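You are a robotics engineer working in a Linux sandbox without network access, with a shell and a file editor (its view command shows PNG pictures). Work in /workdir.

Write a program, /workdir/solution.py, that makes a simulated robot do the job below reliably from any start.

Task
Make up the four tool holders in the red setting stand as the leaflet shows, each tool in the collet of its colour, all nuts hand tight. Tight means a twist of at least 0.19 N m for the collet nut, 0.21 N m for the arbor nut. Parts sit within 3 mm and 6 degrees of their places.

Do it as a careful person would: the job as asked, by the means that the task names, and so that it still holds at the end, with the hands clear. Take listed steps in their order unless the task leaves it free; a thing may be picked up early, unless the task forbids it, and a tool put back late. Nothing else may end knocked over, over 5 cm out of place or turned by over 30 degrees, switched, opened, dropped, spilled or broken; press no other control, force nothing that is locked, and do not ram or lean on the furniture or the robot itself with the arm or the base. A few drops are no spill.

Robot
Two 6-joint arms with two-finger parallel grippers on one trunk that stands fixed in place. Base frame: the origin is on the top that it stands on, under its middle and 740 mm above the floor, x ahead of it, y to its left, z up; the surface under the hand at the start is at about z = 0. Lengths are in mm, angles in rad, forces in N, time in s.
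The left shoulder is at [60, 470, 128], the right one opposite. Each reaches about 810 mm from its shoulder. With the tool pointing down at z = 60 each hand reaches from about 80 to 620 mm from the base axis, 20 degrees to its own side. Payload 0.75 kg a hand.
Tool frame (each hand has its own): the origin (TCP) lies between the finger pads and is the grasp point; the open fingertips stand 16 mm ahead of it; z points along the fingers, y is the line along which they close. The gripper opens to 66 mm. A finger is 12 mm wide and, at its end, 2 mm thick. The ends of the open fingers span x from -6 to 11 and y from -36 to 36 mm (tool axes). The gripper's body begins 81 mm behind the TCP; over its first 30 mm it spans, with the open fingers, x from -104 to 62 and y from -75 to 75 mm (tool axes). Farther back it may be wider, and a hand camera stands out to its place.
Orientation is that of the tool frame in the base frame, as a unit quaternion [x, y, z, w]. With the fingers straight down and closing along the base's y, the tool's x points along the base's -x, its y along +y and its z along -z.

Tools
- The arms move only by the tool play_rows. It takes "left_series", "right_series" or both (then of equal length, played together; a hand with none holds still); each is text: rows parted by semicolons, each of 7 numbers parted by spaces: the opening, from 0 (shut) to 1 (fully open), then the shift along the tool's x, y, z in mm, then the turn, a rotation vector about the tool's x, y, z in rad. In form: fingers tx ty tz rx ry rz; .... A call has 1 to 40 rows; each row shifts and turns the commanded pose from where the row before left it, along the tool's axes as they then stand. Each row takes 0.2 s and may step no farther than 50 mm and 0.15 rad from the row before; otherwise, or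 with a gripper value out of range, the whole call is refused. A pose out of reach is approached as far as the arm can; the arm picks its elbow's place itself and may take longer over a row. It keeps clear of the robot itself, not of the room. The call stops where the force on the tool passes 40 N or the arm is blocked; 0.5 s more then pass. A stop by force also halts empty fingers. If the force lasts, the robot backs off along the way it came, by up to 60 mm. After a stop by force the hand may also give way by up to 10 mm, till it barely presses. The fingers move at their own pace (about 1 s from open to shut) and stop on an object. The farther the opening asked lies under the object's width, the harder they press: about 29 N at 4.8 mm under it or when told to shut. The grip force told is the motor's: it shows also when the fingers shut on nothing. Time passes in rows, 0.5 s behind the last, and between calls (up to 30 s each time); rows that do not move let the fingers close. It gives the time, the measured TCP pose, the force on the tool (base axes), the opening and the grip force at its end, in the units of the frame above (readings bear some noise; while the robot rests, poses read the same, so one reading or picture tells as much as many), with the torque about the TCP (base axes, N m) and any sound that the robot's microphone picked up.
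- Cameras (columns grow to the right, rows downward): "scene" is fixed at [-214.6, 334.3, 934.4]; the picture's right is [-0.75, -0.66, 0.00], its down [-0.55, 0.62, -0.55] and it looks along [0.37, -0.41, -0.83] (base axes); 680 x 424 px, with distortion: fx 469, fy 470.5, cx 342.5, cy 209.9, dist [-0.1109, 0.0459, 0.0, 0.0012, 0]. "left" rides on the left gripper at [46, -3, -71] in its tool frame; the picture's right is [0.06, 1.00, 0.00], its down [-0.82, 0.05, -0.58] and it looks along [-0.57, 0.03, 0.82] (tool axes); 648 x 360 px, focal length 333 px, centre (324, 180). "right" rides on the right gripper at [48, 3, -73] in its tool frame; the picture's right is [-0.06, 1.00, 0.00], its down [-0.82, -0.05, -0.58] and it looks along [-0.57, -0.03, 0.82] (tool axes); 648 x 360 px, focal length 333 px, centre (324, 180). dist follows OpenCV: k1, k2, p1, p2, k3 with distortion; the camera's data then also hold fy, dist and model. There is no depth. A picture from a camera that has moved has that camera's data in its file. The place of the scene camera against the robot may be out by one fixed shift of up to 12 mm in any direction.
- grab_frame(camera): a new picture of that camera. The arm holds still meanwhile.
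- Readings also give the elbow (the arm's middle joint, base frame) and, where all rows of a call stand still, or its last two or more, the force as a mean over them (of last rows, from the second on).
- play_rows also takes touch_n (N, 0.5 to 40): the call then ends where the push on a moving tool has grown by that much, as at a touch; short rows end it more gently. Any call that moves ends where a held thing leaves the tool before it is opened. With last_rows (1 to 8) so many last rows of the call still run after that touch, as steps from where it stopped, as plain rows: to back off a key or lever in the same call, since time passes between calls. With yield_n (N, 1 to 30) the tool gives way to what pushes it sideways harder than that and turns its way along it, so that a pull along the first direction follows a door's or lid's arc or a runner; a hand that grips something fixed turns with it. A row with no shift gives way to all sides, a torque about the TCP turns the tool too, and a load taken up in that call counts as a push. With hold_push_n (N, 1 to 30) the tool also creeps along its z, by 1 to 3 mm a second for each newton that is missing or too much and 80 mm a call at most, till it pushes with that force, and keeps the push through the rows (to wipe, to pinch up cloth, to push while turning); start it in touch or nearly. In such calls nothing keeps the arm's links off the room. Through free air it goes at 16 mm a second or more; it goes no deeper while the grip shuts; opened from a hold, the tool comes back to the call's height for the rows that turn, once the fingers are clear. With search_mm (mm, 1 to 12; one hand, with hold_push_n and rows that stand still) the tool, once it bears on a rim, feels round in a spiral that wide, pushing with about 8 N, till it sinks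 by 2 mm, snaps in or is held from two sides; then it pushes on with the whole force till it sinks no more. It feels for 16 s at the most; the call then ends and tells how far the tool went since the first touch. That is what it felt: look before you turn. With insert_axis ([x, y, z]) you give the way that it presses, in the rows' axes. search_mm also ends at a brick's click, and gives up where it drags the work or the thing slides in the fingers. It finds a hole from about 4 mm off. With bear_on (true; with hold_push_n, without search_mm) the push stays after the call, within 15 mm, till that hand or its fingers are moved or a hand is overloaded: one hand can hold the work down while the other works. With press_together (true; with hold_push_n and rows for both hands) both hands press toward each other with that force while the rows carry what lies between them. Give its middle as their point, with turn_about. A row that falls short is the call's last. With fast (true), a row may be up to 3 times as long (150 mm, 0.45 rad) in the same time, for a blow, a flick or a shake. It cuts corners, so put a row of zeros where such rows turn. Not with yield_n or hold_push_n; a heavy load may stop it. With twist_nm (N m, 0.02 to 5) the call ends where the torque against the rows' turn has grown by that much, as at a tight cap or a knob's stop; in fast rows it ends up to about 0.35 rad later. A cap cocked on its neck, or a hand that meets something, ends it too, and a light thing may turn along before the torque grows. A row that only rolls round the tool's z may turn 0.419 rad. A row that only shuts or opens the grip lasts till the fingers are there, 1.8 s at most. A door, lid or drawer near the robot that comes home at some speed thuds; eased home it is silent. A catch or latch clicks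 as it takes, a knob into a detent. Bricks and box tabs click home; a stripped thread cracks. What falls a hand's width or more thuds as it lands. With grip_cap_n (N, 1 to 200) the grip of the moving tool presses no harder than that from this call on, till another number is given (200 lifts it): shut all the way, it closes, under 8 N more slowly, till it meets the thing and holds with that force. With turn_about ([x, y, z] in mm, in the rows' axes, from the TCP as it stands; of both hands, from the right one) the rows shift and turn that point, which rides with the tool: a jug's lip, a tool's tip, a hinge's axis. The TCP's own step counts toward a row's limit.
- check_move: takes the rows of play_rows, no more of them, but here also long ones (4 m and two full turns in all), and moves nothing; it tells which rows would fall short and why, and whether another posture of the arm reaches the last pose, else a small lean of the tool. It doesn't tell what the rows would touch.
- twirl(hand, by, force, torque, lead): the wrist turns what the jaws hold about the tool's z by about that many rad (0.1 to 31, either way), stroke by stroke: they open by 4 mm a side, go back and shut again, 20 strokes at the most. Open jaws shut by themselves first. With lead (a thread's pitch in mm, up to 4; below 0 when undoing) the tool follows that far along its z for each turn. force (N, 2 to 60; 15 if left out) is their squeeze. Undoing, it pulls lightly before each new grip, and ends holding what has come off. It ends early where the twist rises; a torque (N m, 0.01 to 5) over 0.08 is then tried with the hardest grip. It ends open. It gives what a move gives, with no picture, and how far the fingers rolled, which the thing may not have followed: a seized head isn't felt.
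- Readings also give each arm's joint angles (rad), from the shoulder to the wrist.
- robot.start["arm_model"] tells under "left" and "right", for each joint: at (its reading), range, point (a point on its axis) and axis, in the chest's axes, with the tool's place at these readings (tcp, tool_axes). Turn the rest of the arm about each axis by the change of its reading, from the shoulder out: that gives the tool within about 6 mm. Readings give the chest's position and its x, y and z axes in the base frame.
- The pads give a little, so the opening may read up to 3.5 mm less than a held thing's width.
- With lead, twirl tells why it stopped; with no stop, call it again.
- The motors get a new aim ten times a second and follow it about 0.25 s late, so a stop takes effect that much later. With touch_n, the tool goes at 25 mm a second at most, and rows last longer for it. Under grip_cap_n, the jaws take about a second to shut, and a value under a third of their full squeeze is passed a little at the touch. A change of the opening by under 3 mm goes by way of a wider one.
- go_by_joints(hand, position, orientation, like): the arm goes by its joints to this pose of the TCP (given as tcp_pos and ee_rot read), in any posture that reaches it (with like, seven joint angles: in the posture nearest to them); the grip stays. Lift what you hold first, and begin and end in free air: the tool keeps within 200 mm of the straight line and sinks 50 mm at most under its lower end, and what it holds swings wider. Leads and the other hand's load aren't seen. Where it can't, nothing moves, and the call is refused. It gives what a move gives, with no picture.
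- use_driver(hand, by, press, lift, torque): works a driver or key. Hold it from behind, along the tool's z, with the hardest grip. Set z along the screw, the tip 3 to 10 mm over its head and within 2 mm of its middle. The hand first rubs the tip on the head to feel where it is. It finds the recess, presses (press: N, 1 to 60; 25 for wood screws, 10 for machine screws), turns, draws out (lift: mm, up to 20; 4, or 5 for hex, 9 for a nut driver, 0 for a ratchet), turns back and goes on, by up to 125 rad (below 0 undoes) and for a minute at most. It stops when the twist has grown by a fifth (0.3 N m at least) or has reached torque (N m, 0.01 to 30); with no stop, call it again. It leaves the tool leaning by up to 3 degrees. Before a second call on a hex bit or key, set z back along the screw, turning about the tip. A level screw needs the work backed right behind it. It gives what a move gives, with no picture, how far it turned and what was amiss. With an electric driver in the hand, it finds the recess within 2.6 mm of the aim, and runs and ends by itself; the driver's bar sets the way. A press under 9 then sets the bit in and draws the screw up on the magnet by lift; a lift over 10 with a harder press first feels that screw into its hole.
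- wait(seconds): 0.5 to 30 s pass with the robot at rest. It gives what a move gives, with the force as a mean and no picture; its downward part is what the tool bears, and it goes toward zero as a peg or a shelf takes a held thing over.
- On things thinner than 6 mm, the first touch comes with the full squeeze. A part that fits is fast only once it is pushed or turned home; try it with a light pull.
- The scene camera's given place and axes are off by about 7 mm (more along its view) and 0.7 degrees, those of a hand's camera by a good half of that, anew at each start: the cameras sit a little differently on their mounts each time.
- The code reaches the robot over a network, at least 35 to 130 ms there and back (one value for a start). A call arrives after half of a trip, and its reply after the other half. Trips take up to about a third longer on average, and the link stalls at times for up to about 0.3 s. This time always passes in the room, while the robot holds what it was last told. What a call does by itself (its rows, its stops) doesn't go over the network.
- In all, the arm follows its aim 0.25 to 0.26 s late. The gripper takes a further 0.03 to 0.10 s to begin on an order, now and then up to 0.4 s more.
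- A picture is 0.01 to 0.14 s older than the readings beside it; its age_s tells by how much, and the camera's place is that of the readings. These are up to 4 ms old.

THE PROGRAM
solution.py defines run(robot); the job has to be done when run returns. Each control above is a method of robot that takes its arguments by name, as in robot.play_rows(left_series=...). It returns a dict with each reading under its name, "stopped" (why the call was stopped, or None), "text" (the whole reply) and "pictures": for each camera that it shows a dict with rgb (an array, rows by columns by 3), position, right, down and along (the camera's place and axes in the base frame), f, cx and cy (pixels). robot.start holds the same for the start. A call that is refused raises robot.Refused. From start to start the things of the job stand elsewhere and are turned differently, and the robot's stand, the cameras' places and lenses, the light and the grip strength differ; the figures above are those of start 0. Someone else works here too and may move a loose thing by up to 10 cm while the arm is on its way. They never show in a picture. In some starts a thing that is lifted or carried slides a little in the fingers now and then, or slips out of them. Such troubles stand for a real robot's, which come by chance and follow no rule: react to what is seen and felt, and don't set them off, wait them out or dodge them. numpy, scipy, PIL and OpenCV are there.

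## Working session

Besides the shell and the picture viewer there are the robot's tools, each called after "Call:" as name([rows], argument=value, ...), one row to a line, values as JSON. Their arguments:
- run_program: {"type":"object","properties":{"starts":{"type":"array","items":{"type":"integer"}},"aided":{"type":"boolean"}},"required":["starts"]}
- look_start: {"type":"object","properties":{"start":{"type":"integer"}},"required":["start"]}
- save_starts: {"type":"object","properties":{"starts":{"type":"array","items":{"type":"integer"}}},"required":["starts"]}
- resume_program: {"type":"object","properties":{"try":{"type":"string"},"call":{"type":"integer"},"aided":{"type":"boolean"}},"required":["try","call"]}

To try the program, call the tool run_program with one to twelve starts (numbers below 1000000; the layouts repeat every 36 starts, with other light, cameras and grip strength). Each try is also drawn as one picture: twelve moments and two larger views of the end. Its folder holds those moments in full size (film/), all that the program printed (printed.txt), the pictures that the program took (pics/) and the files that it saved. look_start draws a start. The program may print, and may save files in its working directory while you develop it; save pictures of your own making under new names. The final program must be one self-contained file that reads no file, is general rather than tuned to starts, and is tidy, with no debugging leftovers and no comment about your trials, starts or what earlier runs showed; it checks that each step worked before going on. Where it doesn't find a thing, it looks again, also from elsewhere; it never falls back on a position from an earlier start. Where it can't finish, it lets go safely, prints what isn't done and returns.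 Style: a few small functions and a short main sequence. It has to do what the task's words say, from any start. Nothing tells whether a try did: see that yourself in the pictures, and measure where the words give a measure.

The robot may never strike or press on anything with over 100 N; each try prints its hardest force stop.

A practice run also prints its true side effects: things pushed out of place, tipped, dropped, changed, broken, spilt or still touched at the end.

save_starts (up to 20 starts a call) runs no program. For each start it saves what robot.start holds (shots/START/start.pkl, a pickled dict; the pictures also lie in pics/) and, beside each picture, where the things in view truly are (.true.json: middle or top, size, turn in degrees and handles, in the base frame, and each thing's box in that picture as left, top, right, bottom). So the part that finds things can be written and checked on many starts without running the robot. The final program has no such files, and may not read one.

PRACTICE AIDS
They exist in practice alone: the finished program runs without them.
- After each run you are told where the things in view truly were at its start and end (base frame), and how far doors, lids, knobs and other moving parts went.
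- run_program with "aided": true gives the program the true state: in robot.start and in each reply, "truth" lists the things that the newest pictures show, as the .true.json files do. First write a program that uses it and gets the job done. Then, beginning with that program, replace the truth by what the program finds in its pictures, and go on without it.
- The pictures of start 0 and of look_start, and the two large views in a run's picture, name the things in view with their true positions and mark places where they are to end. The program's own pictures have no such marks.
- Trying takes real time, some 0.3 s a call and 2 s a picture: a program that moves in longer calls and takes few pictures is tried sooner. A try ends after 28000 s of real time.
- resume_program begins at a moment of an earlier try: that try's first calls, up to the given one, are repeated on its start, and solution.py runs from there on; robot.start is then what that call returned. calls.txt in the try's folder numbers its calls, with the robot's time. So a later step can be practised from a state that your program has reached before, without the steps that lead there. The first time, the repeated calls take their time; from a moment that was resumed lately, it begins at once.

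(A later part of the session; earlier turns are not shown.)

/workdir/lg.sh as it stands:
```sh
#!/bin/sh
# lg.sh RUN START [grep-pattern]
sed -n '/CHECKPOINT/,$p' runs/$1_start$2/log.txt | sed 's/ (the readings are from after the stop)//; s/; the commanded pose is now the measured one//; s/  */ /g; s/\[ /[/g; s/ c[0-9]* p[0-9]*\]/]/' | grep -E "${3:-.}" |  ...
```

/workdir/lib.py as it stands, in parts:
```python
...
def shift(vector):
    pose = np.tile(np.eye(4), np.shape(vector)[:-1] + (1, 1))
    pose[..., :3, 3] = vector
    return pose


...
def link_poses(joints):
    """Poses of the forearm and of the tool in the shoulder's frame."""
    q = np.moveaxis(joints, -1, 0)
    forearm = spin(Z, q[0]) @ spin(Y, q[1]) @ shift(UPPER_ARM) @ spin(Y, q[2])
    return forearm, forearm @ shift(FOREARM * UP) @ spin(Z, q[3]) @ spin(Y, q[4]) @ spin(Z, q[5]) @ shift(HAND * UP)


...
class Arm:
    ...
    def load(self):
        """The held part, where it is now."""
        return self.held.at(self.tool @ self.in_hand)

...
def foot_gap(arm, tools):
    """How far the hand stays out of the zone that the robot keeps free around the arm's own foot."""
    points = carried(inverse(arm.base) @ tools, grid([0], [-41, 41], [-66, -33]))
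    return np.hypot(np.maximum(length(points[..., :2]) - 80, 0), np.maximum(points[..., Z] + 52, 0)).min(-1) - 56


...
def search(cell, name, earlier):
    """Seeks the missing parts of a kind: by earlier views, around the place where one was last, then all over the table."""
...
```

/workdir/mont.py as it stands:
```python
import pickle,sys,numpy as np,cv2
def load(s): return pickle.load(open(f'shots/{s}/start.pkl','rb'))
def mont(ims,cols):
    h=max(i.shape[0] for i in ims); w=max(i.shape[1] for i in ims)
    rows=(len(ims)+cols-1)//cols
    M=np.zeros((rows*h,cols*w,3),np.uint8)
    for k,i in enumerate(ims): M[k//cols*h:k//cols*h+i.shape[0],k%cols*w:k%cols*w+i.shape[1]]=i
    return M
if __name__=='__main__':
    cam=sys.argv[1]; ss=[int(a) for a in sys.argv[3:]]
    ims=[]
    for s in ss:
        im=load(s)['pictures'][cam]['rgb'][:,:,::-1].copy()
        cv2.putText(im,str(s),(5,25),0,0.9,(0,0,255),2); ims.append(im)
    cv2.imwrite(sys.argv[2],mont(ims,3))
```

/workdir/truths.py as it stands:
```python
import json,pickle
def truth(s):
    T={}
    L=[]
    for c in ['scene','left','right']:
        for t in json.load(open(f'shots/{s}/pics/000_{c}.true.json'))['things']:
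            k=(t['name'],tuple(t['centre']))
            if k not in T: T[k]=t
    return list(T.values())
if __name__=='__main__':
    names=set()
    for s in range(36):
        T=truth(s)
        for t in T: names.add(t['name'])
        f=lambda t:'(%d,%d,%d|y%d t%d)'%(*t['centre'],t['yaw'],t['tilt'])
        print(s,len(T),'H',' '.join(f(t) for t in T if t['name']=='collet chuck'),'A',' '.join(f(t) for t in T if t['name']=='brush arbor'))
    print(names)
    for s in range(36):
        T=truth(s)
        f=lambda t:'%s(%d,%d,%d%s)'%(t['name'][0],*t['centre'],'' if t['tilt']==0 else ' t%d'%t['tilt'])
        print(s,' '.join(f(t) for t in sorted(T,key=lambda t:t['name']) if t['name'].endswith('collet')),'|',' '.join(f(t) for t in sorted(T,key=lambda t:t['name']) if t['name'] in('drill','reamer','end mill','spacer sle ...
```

```bash
cd /workdir; ./lg.sh 027 24 "drill|TROUBLE|slid|felt|not in|settle" 220 | grep -v "\] fit " | awk '/PLAN drill/{f=1} f' | head -42; echo; grep -h "felt in" runs/02[3-7]*/log.txt | sed 's/.*felt in//' | tr -d '\n' | cut -c1-3500
```

```text
[775.4] PLAN drill cost 1.9 take 0.8 from [455.52 -469.61 55.4 ] to [299.39 57.31 118. ] [0. 0. 1.]
[778.4] look drill pic [106, 107] match 0.67 [-0.21 0.21 0.06] at [455.92 -470.24 7.97] [-0.01 0.02 1. ]
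[779.5] settle 1 [0.72 0.86 -1.97]
[780.9] settle 1 [-1.04 -0.69 -1.66]
[782.0] gripped drill right h 74 tilt 24 gap 6.7
[783.9] load drill pic 108 share 0.78 gap 6.6 [-0.1 -0.01 0.04 -0.61 -0.27 -0.05]
[783.9] TRUE drill [457.0, -468.0, 114.0] yaw -90.0 tilt 1 [66.0, 161.0]
[788.3] load drill pic 109 share 0.76 gap 6.6 [-0.1 0.01 0.04 0.22 -0.09 -0.73]
[788.3] TRUE drill [295.0, 62.0, 215.0] yaw -22.0 tilt 1 [167.0, 262.0]
[790.8] settle 3 [-0.5 -0.05 -0.13]
[792.0] slid to 28 [-0.48 1.2 33.76]
[800.5] felt in [1.53 2.07 -0.36]
[801.4] slid to 0 [2.05 2.06 10.78]
[819.6] felt in [5.41 8.02 -2.51]
[819.6] not in [5.4 8.02 -2.51]
[819.6] TRUE drill [296.0, 61.0, 165.0] yaw -36.0 tilt 7 [118.0, 213.0]
[823.3] load drill pic 110 share 0.62 gap 6.6 [0.16 0. -0.07 -0.39 -0.13 -0.62]
[823.3] TRUE drill [295.0, 56.0, 213.0] yaw -36.0 tilt 8 [165.0, 261.0]
[826.0] settle 3 [0.12 0.71 -0.25]
[827.2] slid to 28 [0.33 1.09 33.02]
[844.6] felt in [3.56 5.06 29.91]
[845.8] slid to 20 [2.59 5.12 29.39]
[858.6] felt in [3.9 7.59 19.15]
[858.6] not in [3.9 7.6 19.15]
[858.6] TRUE drill [297.0, 62.0, 189.0] yaw -37.0 tilt 8 [141.0, 237.0]
[861.7] load drill pic 111 share 0.49 gap 6.6 [0.07 0.01 -0.03 -1.03 0.02 -1.56]
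[861.7] TRUE drill [292.0, 57.0, 215.0] yaw -37.0 tilt 10 [167.0, 262.0]
[863.4] settle 2 [-0.5 0.36 0.44]
[864.6] slid to 28 [0.75 -0.17 31.05]
[865.8] slid to 21 [2.01 1.2 30.18]
[882.6] felt in [4.8 5.67 27.51]
[882.6] not in [4.79 5.67 27.51]
[882.6] TRUE drill [296.0, 59.0, 199.0] yaw -37.0 tilt 11 [151.0, 246.0]
[883.8] TROUBLE the drill does not go in
[891.8] load drill pic 112 share 0.53 gap 6.6 [0.08 0.01 -0.04 -0.19 0.02 -1.29]
[891.8] TRUE drill [450.0, -468.0, 105.0] yaw -105.0 tilt 14 [57.0, 152.0]
[893.7] settle 2 [0.08 0.6 0.01]
[894.9] slid to 10 [3.99 -0.97 12.55]
[896.1] slid to 0 [12.51 -1.55 10.88]
[904.1] felt in [9.39 -0.14 4.53]
[904.1] not in [9.39 -0.14 4.53]
[904.1] TRUE drill [457.0, -469.0, 64.0] yaw -102.0 tilt 37 [23.0, 105.0]

 [-0.12  0.11 -0.15] [-0.15 -2.35  1.02] [ 7.63  2.31 -0.46] [ 6.36  6.95 13.1 ] [8.17 5.09 9.85] [ 0.88 -0.48  4.77] [-0.99  3.36  5.16] [-1.51  1.35  3.77] [ 1.74  1.27 31.99] [0.1  0.63 5.2 ] [-1.09 -0.6   2.17] [ 0.94 -1.14  4.74] [2.56 3.8  4.21] [ 0.89  3.01 -1.72] [-0.5   3.96 -2.19] [ 0.68  0.03 -0.08] [ 0.88  0.13 -0.17] [2.2  1.68 2.31] [3.86 6.5  0.37] [ 2.69  6.41 -0.82] [ 3.55 11.31 -0.72] [ 0.74 11.23 -1.56] [  2.75   7.26 -34.89] [ 0.71  4.54 -1.96] [-0.6   0.1   8.19] [2.28 5.36 6.4 ] [ 1.53  2.07 -0.36] [ 5.41  8.02 -2.51] [ 3.56  5.06 29.91] [ 3.9   7.59 19.15] [ 4.8   5.67 27.51] [ 9.39 -0.14  4.53]
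```

```bash
cd /workdir; ./lg.sh 027 24 "stroke|released|keyed|tighten" 160 | head -40; ./lg.sh 027 22 "keyed|CALL" 330 | head -14
```

```text
[344.9] keyed, released [0.62 1. 38.98]
[473.7] keyed, released [0.56 0.57 39.44]
[555.3] keyed, released [-0.9 0.49 40.82]
[664.0] keyed, released [-0.9 0.58 43.33]
[1177.0] stroke, wound 0.75 False [-1.74 1.02 18.31] gap 41.1
[1178.7] released [-2.08 0.82 19.47]
[1191.5] stroke, wound 1.64 False [0.28 -0.86 18.58] gap 42.0
[1193.2] released [-0.72 -0.73 18.78]
[1205.9] stroke, wound 2.53 False [0.42 -1.1 18.42] gap 42.2
[1207.6] released [-0.33 -0.61 19.75]
[1220.4] stroke, wound 3.42 False [-1.02 -0.52 18.55] gap 40.8
[1222.1] released [-0.34 -0.59 19.89]
[1234.0] stroke, wound 4.01 True [0.35 -0.59 18.63] gap 42.0
[1235.8] released [1.37 -2.34 22.21]
[1250.4] tighten [0. 0.08 0.39 0.38 0.42 0.35 0.27 0.16 0.12 0.55] gap 41.0
[1296.7] stroke, wound 0.90 False [0.72 -1.81 18.32] gap 42.1
[1298.4] released [0.9 -1.48 18.57]
[1311.2] stroke, wound 1.78 False [0.5 -0.08 17.82] gap 41.0
[1313.0] released [0.78 0.44 18.55]
[1325.6] stroke, wound 2.67 False [0.52 0.8 17.65] gap 41.6
[1327.3] released [1.15 1.14 18.99]
[1340.0] stroke, wound 3.56 False [0.81 -2.06 18.2 ] gap 42.1
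[1341.8] released [0.47 -2.27 19.13]
[1357.8] stroke, wound 4.00 True [1.85 0.27 15.17] gap 41.1
[1359.5] released [1.35 1.03 17.03]
[1374.1] tighten [0. 0.09 0.17 0.16 0.3 0.37 0.43 0.55] gap 41.3
[1418.6] stroke, wound 0.81 False [0.86 -2.52 17.6 ] gap 41.9
[1420.4] released [1.03 -1.43 18.84]
[1434.6] stroke, wound 1.69 False [0.02 -0.85 17.74] gap 42.3
[1436.3] released [-0.34 -1.4 17.59]
[1449.9] stroke, wound 2.58 False [0.36 0.66 17.18] gap 40.8
[1451.6] released [0.91 -0.06 19.1 ]
[1467.5] stroke, wound 3.47 False [0.82 1.07 17.3 ] gap 41.7
[1469.2] released [0.66 0.82 19.23]
[1481.1] stroke, wound 4.01 True [-0.03 0.07 18.02] gap 40.7
[1482.9] released [0.25 0.49 19.41]
[1491.9] tighten [0. 0.14 0.46] gap 42.0
[1675.3] stroke, wound 0.81 False [0.22 -1.24 17.33] gap 29.7
[1677.0] released [0.63 -0.16 19.04]
[1689.2] stroke, wound 1.69 False [0.76 1.18 18.44] gap 30.7
[329.3] CALL play_rows ['twist_nm', 'hold_push_n'] stopped stopped in row 20 (right hand): the torque grew by the amount asked | F[1.1, 1.0, -0.7] T[-0.03, 0.02, -0.05] gap 35.3
[331.3] keyed, released [1.86 0.25 40.89]
[409.4] CALL play_rows ['twist_nm', 'hold_push_n'] stopped stopped in row 17 (left hand): the torque grew by the amount asked | F[-0.4, 0.2, 0.5] T[-0.04, -0.06, -0.05] gap 31.2
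[411.4] keyed, released [-1.68 -0.4 42.58]
[494.4] CALL play_rows ['twist_nm', 'hold_push_n'] stopped stopped in row 19 (left hand): the torque grew by the amount asked | F[1.5, -0.9, 0.3] T[0.02, 0.0, -0.02] gap 31.2
[496.5] keyed, released [2.07 0.65 37.06]
[557.9] CALL play_rows ['twist_nm', 'hold_push_n'] stopped stopped in row 13 (left hand): the torque grew by the amount asked | F[-0.1, 0.1, -3.8] T[-0.1, -0.01, -0.02] gap 31.6
[559.9] keyed, released [1.34 2.87 40.67]
[718.6] CALL play_rows ['hold_push_n', 'search_mm', 'insert_axis'] stopped stopped in row 3 (right hand): it sank and bears again, or is held from two sides | the right tool went since the first touch: [1.5, 0.5, -7.4] F[0.0, 0.3, 1.0] T[-0.04, 0.0, 0.03] gap 23.6
[778.9] CALL play_rows ['hold_push_n', 'search_mm', 'insert_axis'] stopped None | the right tool went since the first touch: [0.2, 1.4, -0.5] F[2.3, 2.6, 7.9] T[0.2, -0.06, 0.08] gap 4.4
[798.8] CALL play_rows ['hold_push_n', 'search_mm', 'insert_axis'] stopped stopped in row 3 (right hand): it sank and bears again, or is held from two sides | the right tool went since the first touch: [1.1, 4.6, -33.8] F[-0.2, -2.6, 0.7] T[0.04, -0.05, -0.01] gap 4.5
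[818.5] CALL play_rows ['hold_push_n', 'search_mm', 'insert_axis'] stopped None | the right tool went since the first touch: [0.4, 0.5, -1.3] F[3.9, 5.1, 7.1] T[0.17, -0.12, 0.05] gap 4.1
[840.9] CALL play_rows ['hold_push_n', 'search_mm', 'insert_axis'] stopped stopped in row 3 (right hand): it sank and bears again, or is held from two sides | the right tool went since the first touch: [-0.3, 7.8, -33.8] F[-1.5, -3.8, 1.3] T[-0.03, -0.05, -0.03] gap 4.0
[886.6] CALL play_rows ['hold_push_n', 'search_mm', 'insert_axis'] stopped None | the right tool went since the first touch: [2.5, 5.3, -48.4] F[1.5, 1.1, 6.6] T[-0.04, -0.07, 0.0] gap 3.3
```

```bash
cd /workdir; ./lg.sh 027 29 "TROUBLE|CHECK|PLAN|DONE|SEARCH|found|holder|gone" 260 | cut -c1-260 | head -70
```

```text
[149.3] CHECKPOINT survey call 145
[185.2] holder arbor lead 0.10 [148.93 237.45 22.27]
[185.2] holder chuck lead -0.05 [394. 277.68 22.53]
[185.2] SEARCH reamer
[197.5] found reamer 0.65 [455.3 -325.08 58.04] [-0. 0. 1.]
[197.5] SEARCH chuck
[228.3] found chuck 0.54 [102.15 330.82 22.57] [-0.95 -0.32 0.01]
[515.4] PLAN chuck cost 12.7 take 3.7 from [392.78 278.16 22.51] to [298.79 -27.87 99. ] [0. 0. 1.]
[565.1] PLAN chuck cost 0.0 take 0.0 from [298.8 -27.26 85.23] to [298.13 -112.87 99. ] [0. 0. 1.]
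[611.1] DONE chuck 2
[625.4] PLAN arbor cost 18.9 take 10.8 from [148.28 238.49 22.47] to [298.79 -27.87 99. ] [0. 0. 1.]
[673.6] PLAN arbor cost 0.5 take 0.3 from [299.57 -26.73 99.31] to [297.48 -197.87 99. ] [0. 0. 1.]
[719.7] DONE arbor 3
[734.6] PLAN chuck cost 25.4 take 16.4 from [101.16 331.1 22.52] to [298.79 -27.87 99. ] [0. 0. 1.]
[734.6] CHECK left hand would fall short: row 33, 34 (row 33: the arm would meet the robot's body; short by 2.0 mm and 0.122 rad; no clear posture reaches the last pose from here; it does with the tool turned by [0.087, 0.175, 0.157] rad about the base axes)
[734.6] CHECK left hand would fall short: row 36 (row 36: the arm would meet the robot's body; short by 8.0 mm and 0.0 rad; no clear posture reaches the last pose from here; it does with the tool turned by [0.087, 0.192, 0.157] rad about the base axes)
[734.6] CHECK left hand would fall short: row 36 (row 36: the arm would meet the robot's body; short by 8.0 mm and 0.0 rad; no clear posture reaches the last pose from here; it does with the tool turned by [0.087, 0.175, 0.157] rad about the base axes)
[734.6] CHECK left hand would fall short: row 40 (row 40: the arm would meet the robot's body; short by 6.0 mm and 0.017 rad; no clear posture reaches the last pose from here; it does with the tool turned by [0.087, 0.192, 0.157] rad about the base axes)
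[734.6] CHECK left hand would fall short: row 38 (row 38: the arm would meet the robot's body; short by 8.0 mm and 0.0 rad; no clear posture reaches the last pose from here; it does with the tool turned by [0.087, 0.192, 0.157] rad about the base axes)
[734.6] CHECK left hand would fall short: row 38 (row 38: the arm would meet the robot's body; short by 8.0 mm and 0.0 rad; no clear posture reaches the last pose from here; it does with the tool turned by [0.087, 0.192, 0.157] rad about the base axes)
[734.6] CHECK left hand would fall short: row 40 (row 40: the arm would meet the robot's body; short by 8.0 mm and 0.0 rad; no clear posture reaches the last pose from here; it does with the tool turned by [0.087, 0.192, 0.157] rad about the base axes)
[734.6] CHECK left hand would fall short: row 40 (row 40: the arm would meet the robot's body; short by 7.0 mm and 0.0 rad; no clear posture reaches the last pose from here; it does with the tool turned by [0.087, 0.192, 0.157] rad about the base axes)
[734.6] CHECK left hand would fall short: row 40 (row 40: the arm would meet the robot's body; short by 7.0 mm and 0.0 rad; no clear posture reaches the last pose from here; it does with the tool turned by [0.087, 0.192, 0.157] rad about the base axes)
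[734.6] CHECK left hand would fall short: row 40 (row 40: the arm would meet the robot's body; short by 8.0 mm and 0.0 rad; no clear posture reaches the last pose from here; it does with the tool turned by [0.087, 0.192, 0.157] rad about the base axes)
[734.6] CHECK left hand would fall short: row 38 (row 38: the arm would meet the robot's body; short by 8.0 mm and 0.0 rad; no clear posture reaches the last pose from here; it does with the tool turned by [0.087, 0.192, 0.157] rad about the base axes)
[734.6] CHECK left hand would fall short: row 9, 10, 11, 40 (row 9: the arm can't take that pose from this posture; short by 29.0 mm and 0.105 rad; no clear posture reaches the last pose from here; it does with the tool turned by [0.087, 0.192, 0.157] rad abou
[734.6] CHECK left hand would fall short: row 38 (row 38: the arm would meet the robot's body; short by 8.0 mm and 0.0 rad; no clear posture reaches the last pose from here; it does with the tool turned by [0.087, 0.192, 0.157] rad about the base axes)
[734.6] CHECK left hand would fall short: row 40 (row 40: the arm would meet the robot's body; short by 7.0 mm and 0.0 rad; no clear posture reaches the last pose from here; it does with the tool turned by [0.087, 0.192, 0.157] rad about the base axes)
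[734.6] CHECK left hand would fall short: row 40 (row 40: the arm would meet the robot's body; short by 8.0 mm and 0.0 rad; no clear posture reaches the last pose from here; it does with the tool turned by [0.087, 0.192, 0.157] rad about the base axes)
[734.6] CHECK left hand would fall short: row 40 (row 40: the arm would meet the robot's body; short by 8.0 mm and 0.017 rad; no clear posture reaches the last pose from here; it does with the tool turned by [0.087, 0.192, 0.157] rad about the base axes)
[734.6] CHECK left hand would fall short: row 40 (row 40: the arm would meet the robot's body; short by 8.0 mm and 0.017 rad; no clear posture reaches the last pose from here; it does with the tool turned by [0.087, 0.192, 0.157] rad about the base axes)
[734.6] CHECK left hand would fall short: row 40 (row 40: the arm would meet the robot's body; short by 8.0 mm and 0.0 rad; no clear posture reaches the last pose from here; it does with the tool turned by [0.087, 0.192, 0.157] rad about the base axes)
[734.6] CHECK left hand would fall short: row 40 (row 40: the arm would meet the robot's body; short by 7.0 mm and 0.0 rad; no clear posture reaches the last pose from here; it does with the tool turned by [0.087, 0.192, 0.157] rad about the base axes)
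[734.6] CHECK left hand would fall short: row 40 (row 40: the arm would meet the robot's body; short by 7.0 mm and 0.0 rad; no clear posture reaches the last pose from here; it does with the tool turned by [0.087, 0.192, 0.157] rad about the base axes)
[734.6] CHECK left hand would fall short: row 40 (row 40: the arm would meet the robot's body; short by 8.0 mm and 0.0 rad; no clear posture reaches the last pose from here; it does with the tool turned by [0.087, 0.192, 0.157] rad about the base axes)
[734.6] CHECK left hand would fall short: row 40 (row 40: the arm would meet the robot's body; short by 7.0 mm and 0.0 rad; no clear posture reaches the last pose from here; it does with the tool turned by [0.087, 0.192, 0.157] rad about the base axes)
[734.6] CHECK left hand would fall short: row 38 (row 38: the arm would meet the robot's body; short by 8.0 mm and 0.0 rad; no clear posture reaches the last pose from here; it does with the tool turned by [0.087, 0.192, 0.157] rad about the base axes)
[734.6] CHECK left hand would fall short: row 38 (row 38: the arm would meet the robot's body; short by 8.0 mm and 0.0 rad; no clear posture reaches the last pose from here; it does with the tool turned by [0.087, 0.192, 0.157] rad about the base axes)
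[734.6] CHECK left hand would fall short: row 40 (row 40: the arm would meet the robot's body; short by 7.0 mm and 0.017 rad; no clear posture reaches the last pose from here; it does with the tool turned by [0.087, 0.192, 0.157] rad about the base axes)
[734.6] CHECK left hand would fall short: row 40 (row 40: the arm would meet the robot's body; short by 7.0 mm and 0.0 rad; no clear posture reaches the last pose from here; it does with the tool turned by [0.087, 0.192, 0.157] rad about the base axes)
[734.6] CHECK left hand would fall short: row 40 (row 40: the arm would meet the robot's body; short by 8.0 mm and 0.0 rad; no clear posture reaches the last pose from here; it does with the tool turned by [0.087, 0.192, 0.157] rad about the base axes)
[734.6] CHECK left hand would fall short: row 40 (row 40: the arm would meet the robot's body; short by 8.0 mm and 0.017 rad; no clear posture reaches the last pose from here; it does with the tool turned by [0.087, 0.192, 0.157] rad about the base axes)
[734.6] CHECK left hand would fall short: row 39 (row 39: the arm would meet the robot's body; short by 8.0 mm and 0.0 rad; no clear posture reaches the last pose from here; it does with the tool turned by [0.087, 0.192, 0.157] rad about the base axes)
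[734.6] CHECK left hand would fall short: row 40 (row 40: the arm would meet the robot's body; short by 9.0 mm and 0.017 rad; no clear posture reaches the last pose from here; it does with the tool turned by [0.087, 0.192, 0.157] rad about the base axes)
[734.6] CHECK left hand would fall short: row 40 (row 40: the arm would meet the robot's body; short by 8.0 mm and 0.017 rad; no clear posture reaches the last pose from here; it does with the tool turned by [0.087, 0.192, 0.157] rad about the base axes)
[734.6] CHECK left hand would fall short: row 40 (row 40: the arm would meet the robot's body; short by 8.0 mm and 0.0 rad; no clear posture reaches the last pose from here; it does with the tool turned by [0.087, 0.192, 0.157] rad about the base axes)
[734.6] CHECK left hand would fall short: row 37 (row 37: the arm would meet the robot's body; short by 8.0 mm and 0.0 rad; no clear posture reaches the last pose from here; it does with the tool turned by [0.087, 0.192, 0.157] rad about the base axes)
[734.6] CHECK left hand would fall short: row 40 (row 40: the arm would meet the robot's body; short by 7.0 mm and 0.0 rad; no clear posture reaches the last pose from here; it does with the tool turned by [0.087, 0.192, 0.157] rad about the base axes)
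[734.6] CHECK left hand would fall short: row 38 (row 38: the arm would meet the robot's body; short by 8.0 mm and 0.0 rad; no clear posture reaches the last pose from here; it does with the tool turned by [0.087, 0.192, 0.157] rad about the base axes)
[734.6] CHECK left hand would fall short: row 40 (row 40: the arm would meet the robot's body; short by 9.0 mm and 0.0 rad; no clear posture reaches the last pose from here; it does with the tool turned by [0.087, 0.192, 0.157] rad about the base axes)
[734.6] CHECK left hand would fall short: row 40 (row 40: the arm would meet the robot's body; short by 7.0 mm and 0.0 rad; no clear posture reaches the last pose from here; it does with the tool turned by [0.087, 0.192, 0.157] rad about the base axes)
[734.6] CHECK left hand would fall short: row 40 (row 40: the arm would meet the robot's body; short by 8.0 mm and 0.0 rad; no clear posture reaches the last pose from here; it does with the tool turned by [0.087, 0.192, 0.157] rad about the base axes)
[734.6] CHECK left hand would fall short: row 40 (row 40: the arm would meet the robot's body; short by 8.0 mm and 0.0 rad; no clear posture reaches the last pose from here; it does with the tool turned by [0.087, 0.192, 0.157] rad about the base axes)
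[734.6] CHECK left hand would fall short: row 40 (row 40: the arm would meet the robot's body; short by 7.0 mm and 0.017 rad; no clear posture reaches the last pose from here; it does with the tool turned by [0.087, 0.192, 0.157] rad about the base axes)
[734.6] CHECK left hand would fall short: row 40 (row 40: the arm would meet the robot's body; short by 8.0 mm and 0.0 rad; no clear posture reaches the last pose from here; it does with the tool turned by [0.087, 0.192, 0.157] rad about the base axes)
[734.6] CHECK left hand would fall short: row 40 (row 40: the arm would meet the robot's body; short by 8.0 mm and 0.0 rad; no clear posture reaches the last pose from here; it does with the tool turned by [0.087, 0.192, 0.157] rad about the base axes)
[734.6] CHECK left hand would fall short: row 38 (row 38: the arm would meet the robot's body; short by 8.0 mm and 0.0 rad; no clear posture reaches the last pose from here; it does with the tool turned by [0.087, 0.192, 0.157] rad about the base axes)
[734.6] CHECK left hand would fall short: row 40 (row 40: the arm would meet the robot's body; short by 7.0 mm and 0.0 rad; no clear posture reaches the last pose from here; it does with the tool turned by [0.087, 0.192, 0.157] rad about the base axes)
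[734.6] CHECK left hand would fall short: row 39 (row 39: the arm would meet the robot's body; short by 8.0 mm and 0.0 rad; no clear posture reaches the last pose from here; it does with the tool turned by [0.087, 0.192, 0.157] rad about the base axes)
[734.6] CHECK left hand would fall short: row 40 (row 40: the arm would meet the robot's body; short by 9.0 mm and 0.0 rad; no clear posture reaches the last pose from here; it does with the tool turned by [0.087, 0.192, 0.157] rad about the base axes)
[734.6] CHECK left hand would fall short: row 40 (row 40: the arm would meet the robot's body; short by 7.0 mm and 0.0 rad; no clear posture reaches the last pose from here; it does with the tool turned by [0.087, 0.192, 0.157] rad about the base axes)
[734.6] CHECK left hand would fall short: row 40 (row 40: the arm would meet the robot's body; short by 8.0 mm and 0.0 rad; no clear posture reaches the last pose from here; it does with the tool turned by [0.087, 0.192, 0.157] rad about the base axes)
[734.6] CHECK left hand would fall short: row 40 (row 40: the arm would meet the robot's body; short by 5.0 mm and 0.0 rad; no clear posture reaches the last pose from here; it does with the tool turned by [0.087, 0.192, 0.157] rad about the base axes)
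[734.6] TROUBLE there is no free way for the left arm
[748.8] PLAN chuck cost 30.4 take 18.3 from [101.38 330.41 22.58] to [298.79 -27.87 99. ] [0. 0. 1.]
[748.8] CHECK left hand would fall short: row 11 (row 11: the arm would meet the robot's body; short by 4.0 mm and 0.087 rad; no clear posture reaches the last pose from here; it does with the tool turned by [0.227, 0.035, 0.14] rad about the base axes)
[748.8] CHECK left hand would fall short: row 13 (row 13: the arm would meet the robot's body; short by 6.0 mm and 0.0 rad; no clear posture reaches the last pose from here; it does with the tool turned by [0.227, 0.035, 0.14] rad about the base axes)
[748.8] CHECK left hand would fall short: row 13 (row 13: the arm would meet the robot's body; short by 6.0 mm and 0.0 rad; no clear posture reaches the last pose from here; it does with the tool turned by [0.227, 0.035, 0.14] rad about the base axes)
[748.8] CHECK left hand would fall short: row 27 (row 27: the arm would meet the robot's body; short by 5.0 mm and 0.0 rad; no clear posture reaches the last pose from here; it does with the tool turned by [0.227, 0.035, 0.14] rad about the base axes)
[748.8] CHECK left hand would fall short: row 15 (row 15: the arm would meet the robot's body; short by 4.0 mm and 0.0 rad; no clear posture reaches the last pose from here; it does with the tool turned by [0.227, 0.035, 0.14] rad about the base axes)
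```

```bash
cd /workdir; ./lg.sh 027 29 "TROUBLE|PLAN|DONE|SEARCH|found|gone|gripped" 130 | sed -n '9,48p'; ls t*.py | tr '\n' ' '; grep -l "check_move" dev/*.py; ls runs | cut -c1-3 | uniq | tr '\n' ' '
```

```text
[599.7] gripped chuck right h 44 tilt 0 gap 31.1
[611.1] DONE chuck 2
[625.4] PLAN arbor cost 18.9 take 10.8 from [148.28 238.49 22.47] to [298.79 -27.87 99. ] [0. 0. 1.]
[640.7] gripped arbor left h 10 tilt -50 gap 45.0
[673.6] PLAN arbor cost 0.5 take 0.3 from [299.57 -26.73 99.31] to [297.48 -197.87 99. ] [0. 0. 1.]
[682.6] gripped arbor right h 32 tilt 0 gap 35.6
[711.7] gripped arbor right h 32 tilt 0 gap 35.1
[719.7] DONE arbor 3
[734.6] PLAN chuck cost 25.4 take 16.4 from [101.16 331.1 22.52] to [298.79 -27.87 99. ] [0. 0. 1.]
[734.6] TROUBLE there is no free way for the left arm
[748.8] PLAN chuck cost 30.4 take 18.3 from [101.38 330.41 22.58] to [298.79 -27.87 99. ] [0. 0. 1.]
[757.2] TROUBLE the left hand was stopped
[767.9] PLAN chuck cost 37.3 take 28.4 from [101.51 331.62 22.9 ] to [298.79 -27.87 99. ] [0. 0. 1.]
[776.8] TROUBLE the left hand was stopped
[787.0] PLAN chuck cost 38.6 take 26.0 from [101.61 330.62 23.44] to [298.79 -27.87 99. ] [0. 0. 1.]
[796.9] TROUBLE the left hand was stopped
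[807.6] PLAN chuck cost 41.1 take 31.6 from [102.03 330.88 22.73] to [298.79 -27.87 99. ] [0. 0. 1.]
[814.1] TROUBLE the left hand was stopped
[824.0] PLAN chuck cost 46.8 take 34.7 from [102.03 331.09 23.27] to [298.79 -27.87 99. ] [0. 0. 1.]
[833.9] TROUBLE the left hand was stopped
[844.2] PLAN chuck cost 52.5 take 43.5 from [101.76 331.37 22.8 ] to [298.79 -27.87 99. ] [0. 0. 1.]
[850.5] TROUBLE the left hand was stopped
[860.6] PLAN chuck cost 55.0 take 45.4 from [101.85 330.44 23.45] to [298.79 -27.87 99. ] [0. 0. 1.]
[873.3] gripped chuck left h 36 tilt -75 gap 31.5
[925.4] gripped chuck right h 44 tilt 0 gap 31.3
[934.6] DONE chuck 1
[934.6] SEARCH chuck
[1094.5] found chuck 0.34 [385.94 -827.26 47.58] [-0. 0.86 0.51]
[1107.9] SEARCH chuck
[1311.0] found chuck 0.36 [181.33 516.32 106.92] [-1. 0.01 0.05]
[1311.0] TROUBLE the chuck was not where it had been
[1330.4] SEARCH chuck
[1360.0] found chuck 0.40 [245.5 328.42 75.5 ] [0. 0. 1.]
[1360.0] TROUBLE the chuck was not where it had been
[1371.9] PLAN chuck cost 0.0 take 0.0 from [245.51 327.28 75.1 ] to [299.44 57.12 99. ] [0. 0. 1.]
[1385.3] gripped chuck left h 44 tilt 0 gap 31.5
[1418.2] gripped chuck left h 44 tilt 0 gap 31.4
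[1427.1] DONE chuck 0
[1435.0] PLAN yellow collet cost 1.8 take 0.9 from [386.4 -180.16 17.28] to [299.44 57.12 125. ] [0. 0. 1.]
[1442.3] gripped yellow collet right h 31 tilt -12 gap 24.2
t1.py t10.py t11.py t12.py t13.py t14.py t15.py t16.py t17.py t18.py t19.py t2.py t20.py t21.py t22.py t23.py t24.py t25.py t26.py t27.py t28.py t29.py t3.py t30.py t31.py t32.py t33.py t34.py t35.py t36.py t37.py t38.py t39.py t4.py t40.py t41.py t42.py t43.py t44.py t45.py t46.py t47.py t48.py t49.py t5.py t50.py t51.py t52.py t53.py t54.py t55.py t56.py t57.py t58.py t59.py t6.py t60.py t61.py t62.py t63.py t64.py t65.py t66.py t67.py t68.py t69.py t7.py t70.py t71.py t72.py t73.py t74.py t8.py t9.py truths.py dev/hooks.py
dev/r5.py
dev/r8.py
002 004 005 006 007 008 009 010 011 012 013 014 015 016 017 018 019 020 021 022 023 024 025 026 027 
```

```bash
cd /workdir; cat dev/r8.py; ls runs | grep -E "^02[45]"; ls runs/025* | head; grep -l "foot\|body" t5*.py
```

```text
@guarded
def run(robot):
    rb=robot._r; cell=Cell(rb); out=[]; rng=np.random.default_rng(5); arm=cell.arms[1]
    cell.park(cell.arms[0])
    home=arm.solve(shift(place(arm.base)*[1,1,0]+[300,0,230])@spin(Y,np.pi)); travel(arm,Heights(np.zeros((1,3))),home)
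    while len(out)<900:
        r,b,z=rng.uniform(70,260),rng.uniform(-1.2,1.2),rng.choice([rng.uniform(15,60),rng.uniform(60,260)])
        lean=rng.choice([rng.uniform(0,0.5),rng.uniform(0,1.5)]); h=rng.uniform(-np.pi,np.pi)
        o=np.array([np.cos(b),np.sin(b),0])
        tool=pointing(place(arm.base)*[1,1,0]+r*o+z*UP,[np.sin(lean)*np.cos(h),np.sin(lean)*np.sin(h),-np.cos(lean)])@spin(Z,rng.uniform(-np.pi,np.pi))
        q=arm.solve(tool,0.05); q2=arm.solve(shift(90*o+60*UP)@tool,0.02)
        if np.isnan(q).any() or np.isnan(q2).any() or np.abs(q-q2).max()>1.2: continue
        P=carried(tool,np.vstack([HAND_POINTS,finger_points(OPEN)]))
        if P[:,Z].min()<0 or not 50<length((P-place(arm.base))[:,:2]).min()<135: continue
        path=np.vstack([np.linspace(arm.command,q2,16)[1:],np.linspace(q2,q,4)[1:]])
        poses=link_poses(np.vstack([arm.command,path]))[1]
        try: text=rb.check_move(right_series=';'.join(arm.rows(poses)))['text']
        except rb.Refused as e: text='REF '+str(e)
        out.append((q,text))
    save('self',out)
024_start1
025_start18
025_start19
025_start20
025_start21
025_start22
025_start23
025_start24
025_start25
025_start26
025_start27
025_start28
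025_start29
runs/025_start18:
cal.pkl
calls.txt
ck_survey.pkl
film
film.png
held.txt
log.txt
mov.pkl
pics
```

```bash
cd /workdir; ls runs/024_start1; grep -l self.pkl *.py; cat > t75.py <<'E'
from off import *
D=pickle.load(open('runs/024_start1/self.pkl','rb'))
Q=[];L=[]
for q,t in D:
    if 'every row is in reach' in t: Q.append(q);L.append(0)
    elif re.search(r'fall short: row (1[6-8])[^(]*\(row \d+: the arm would meet',t): Q.append(q);L.append(1)
Q=np.array(Q);L=np.array(L); print(len(D),len(Q),L.sum())
class A: base=shift([0,0,0.])
g=foot_gap(A,link_poses(Q)[1])
for lo,hi in zip([-99,-16,-8,0,8,16,24,32,45],[-16,-8,0,8,16,24,32,45,200]):
    k=(g>=lo)&(g<hi); print(lo,hi,k.sum(),L[k].sum())
pickle.dump((Q,L),open('tmp/self.pkl','wb'))
E
python t75.py
```

```text
calls.txt
film
film.png
held.txt
log.txt
mov.pkl
pics
printed.txt
self.pkl
solution.py
t57.py
t58.py
900 900 212
-99 -16 101 101
-16 -8 48 47
-8 0 51 42
0 8 54 17
8 16 55 2
16 24 59 0
24 32 53 1
32 45 88 1
45 200 391 1
```

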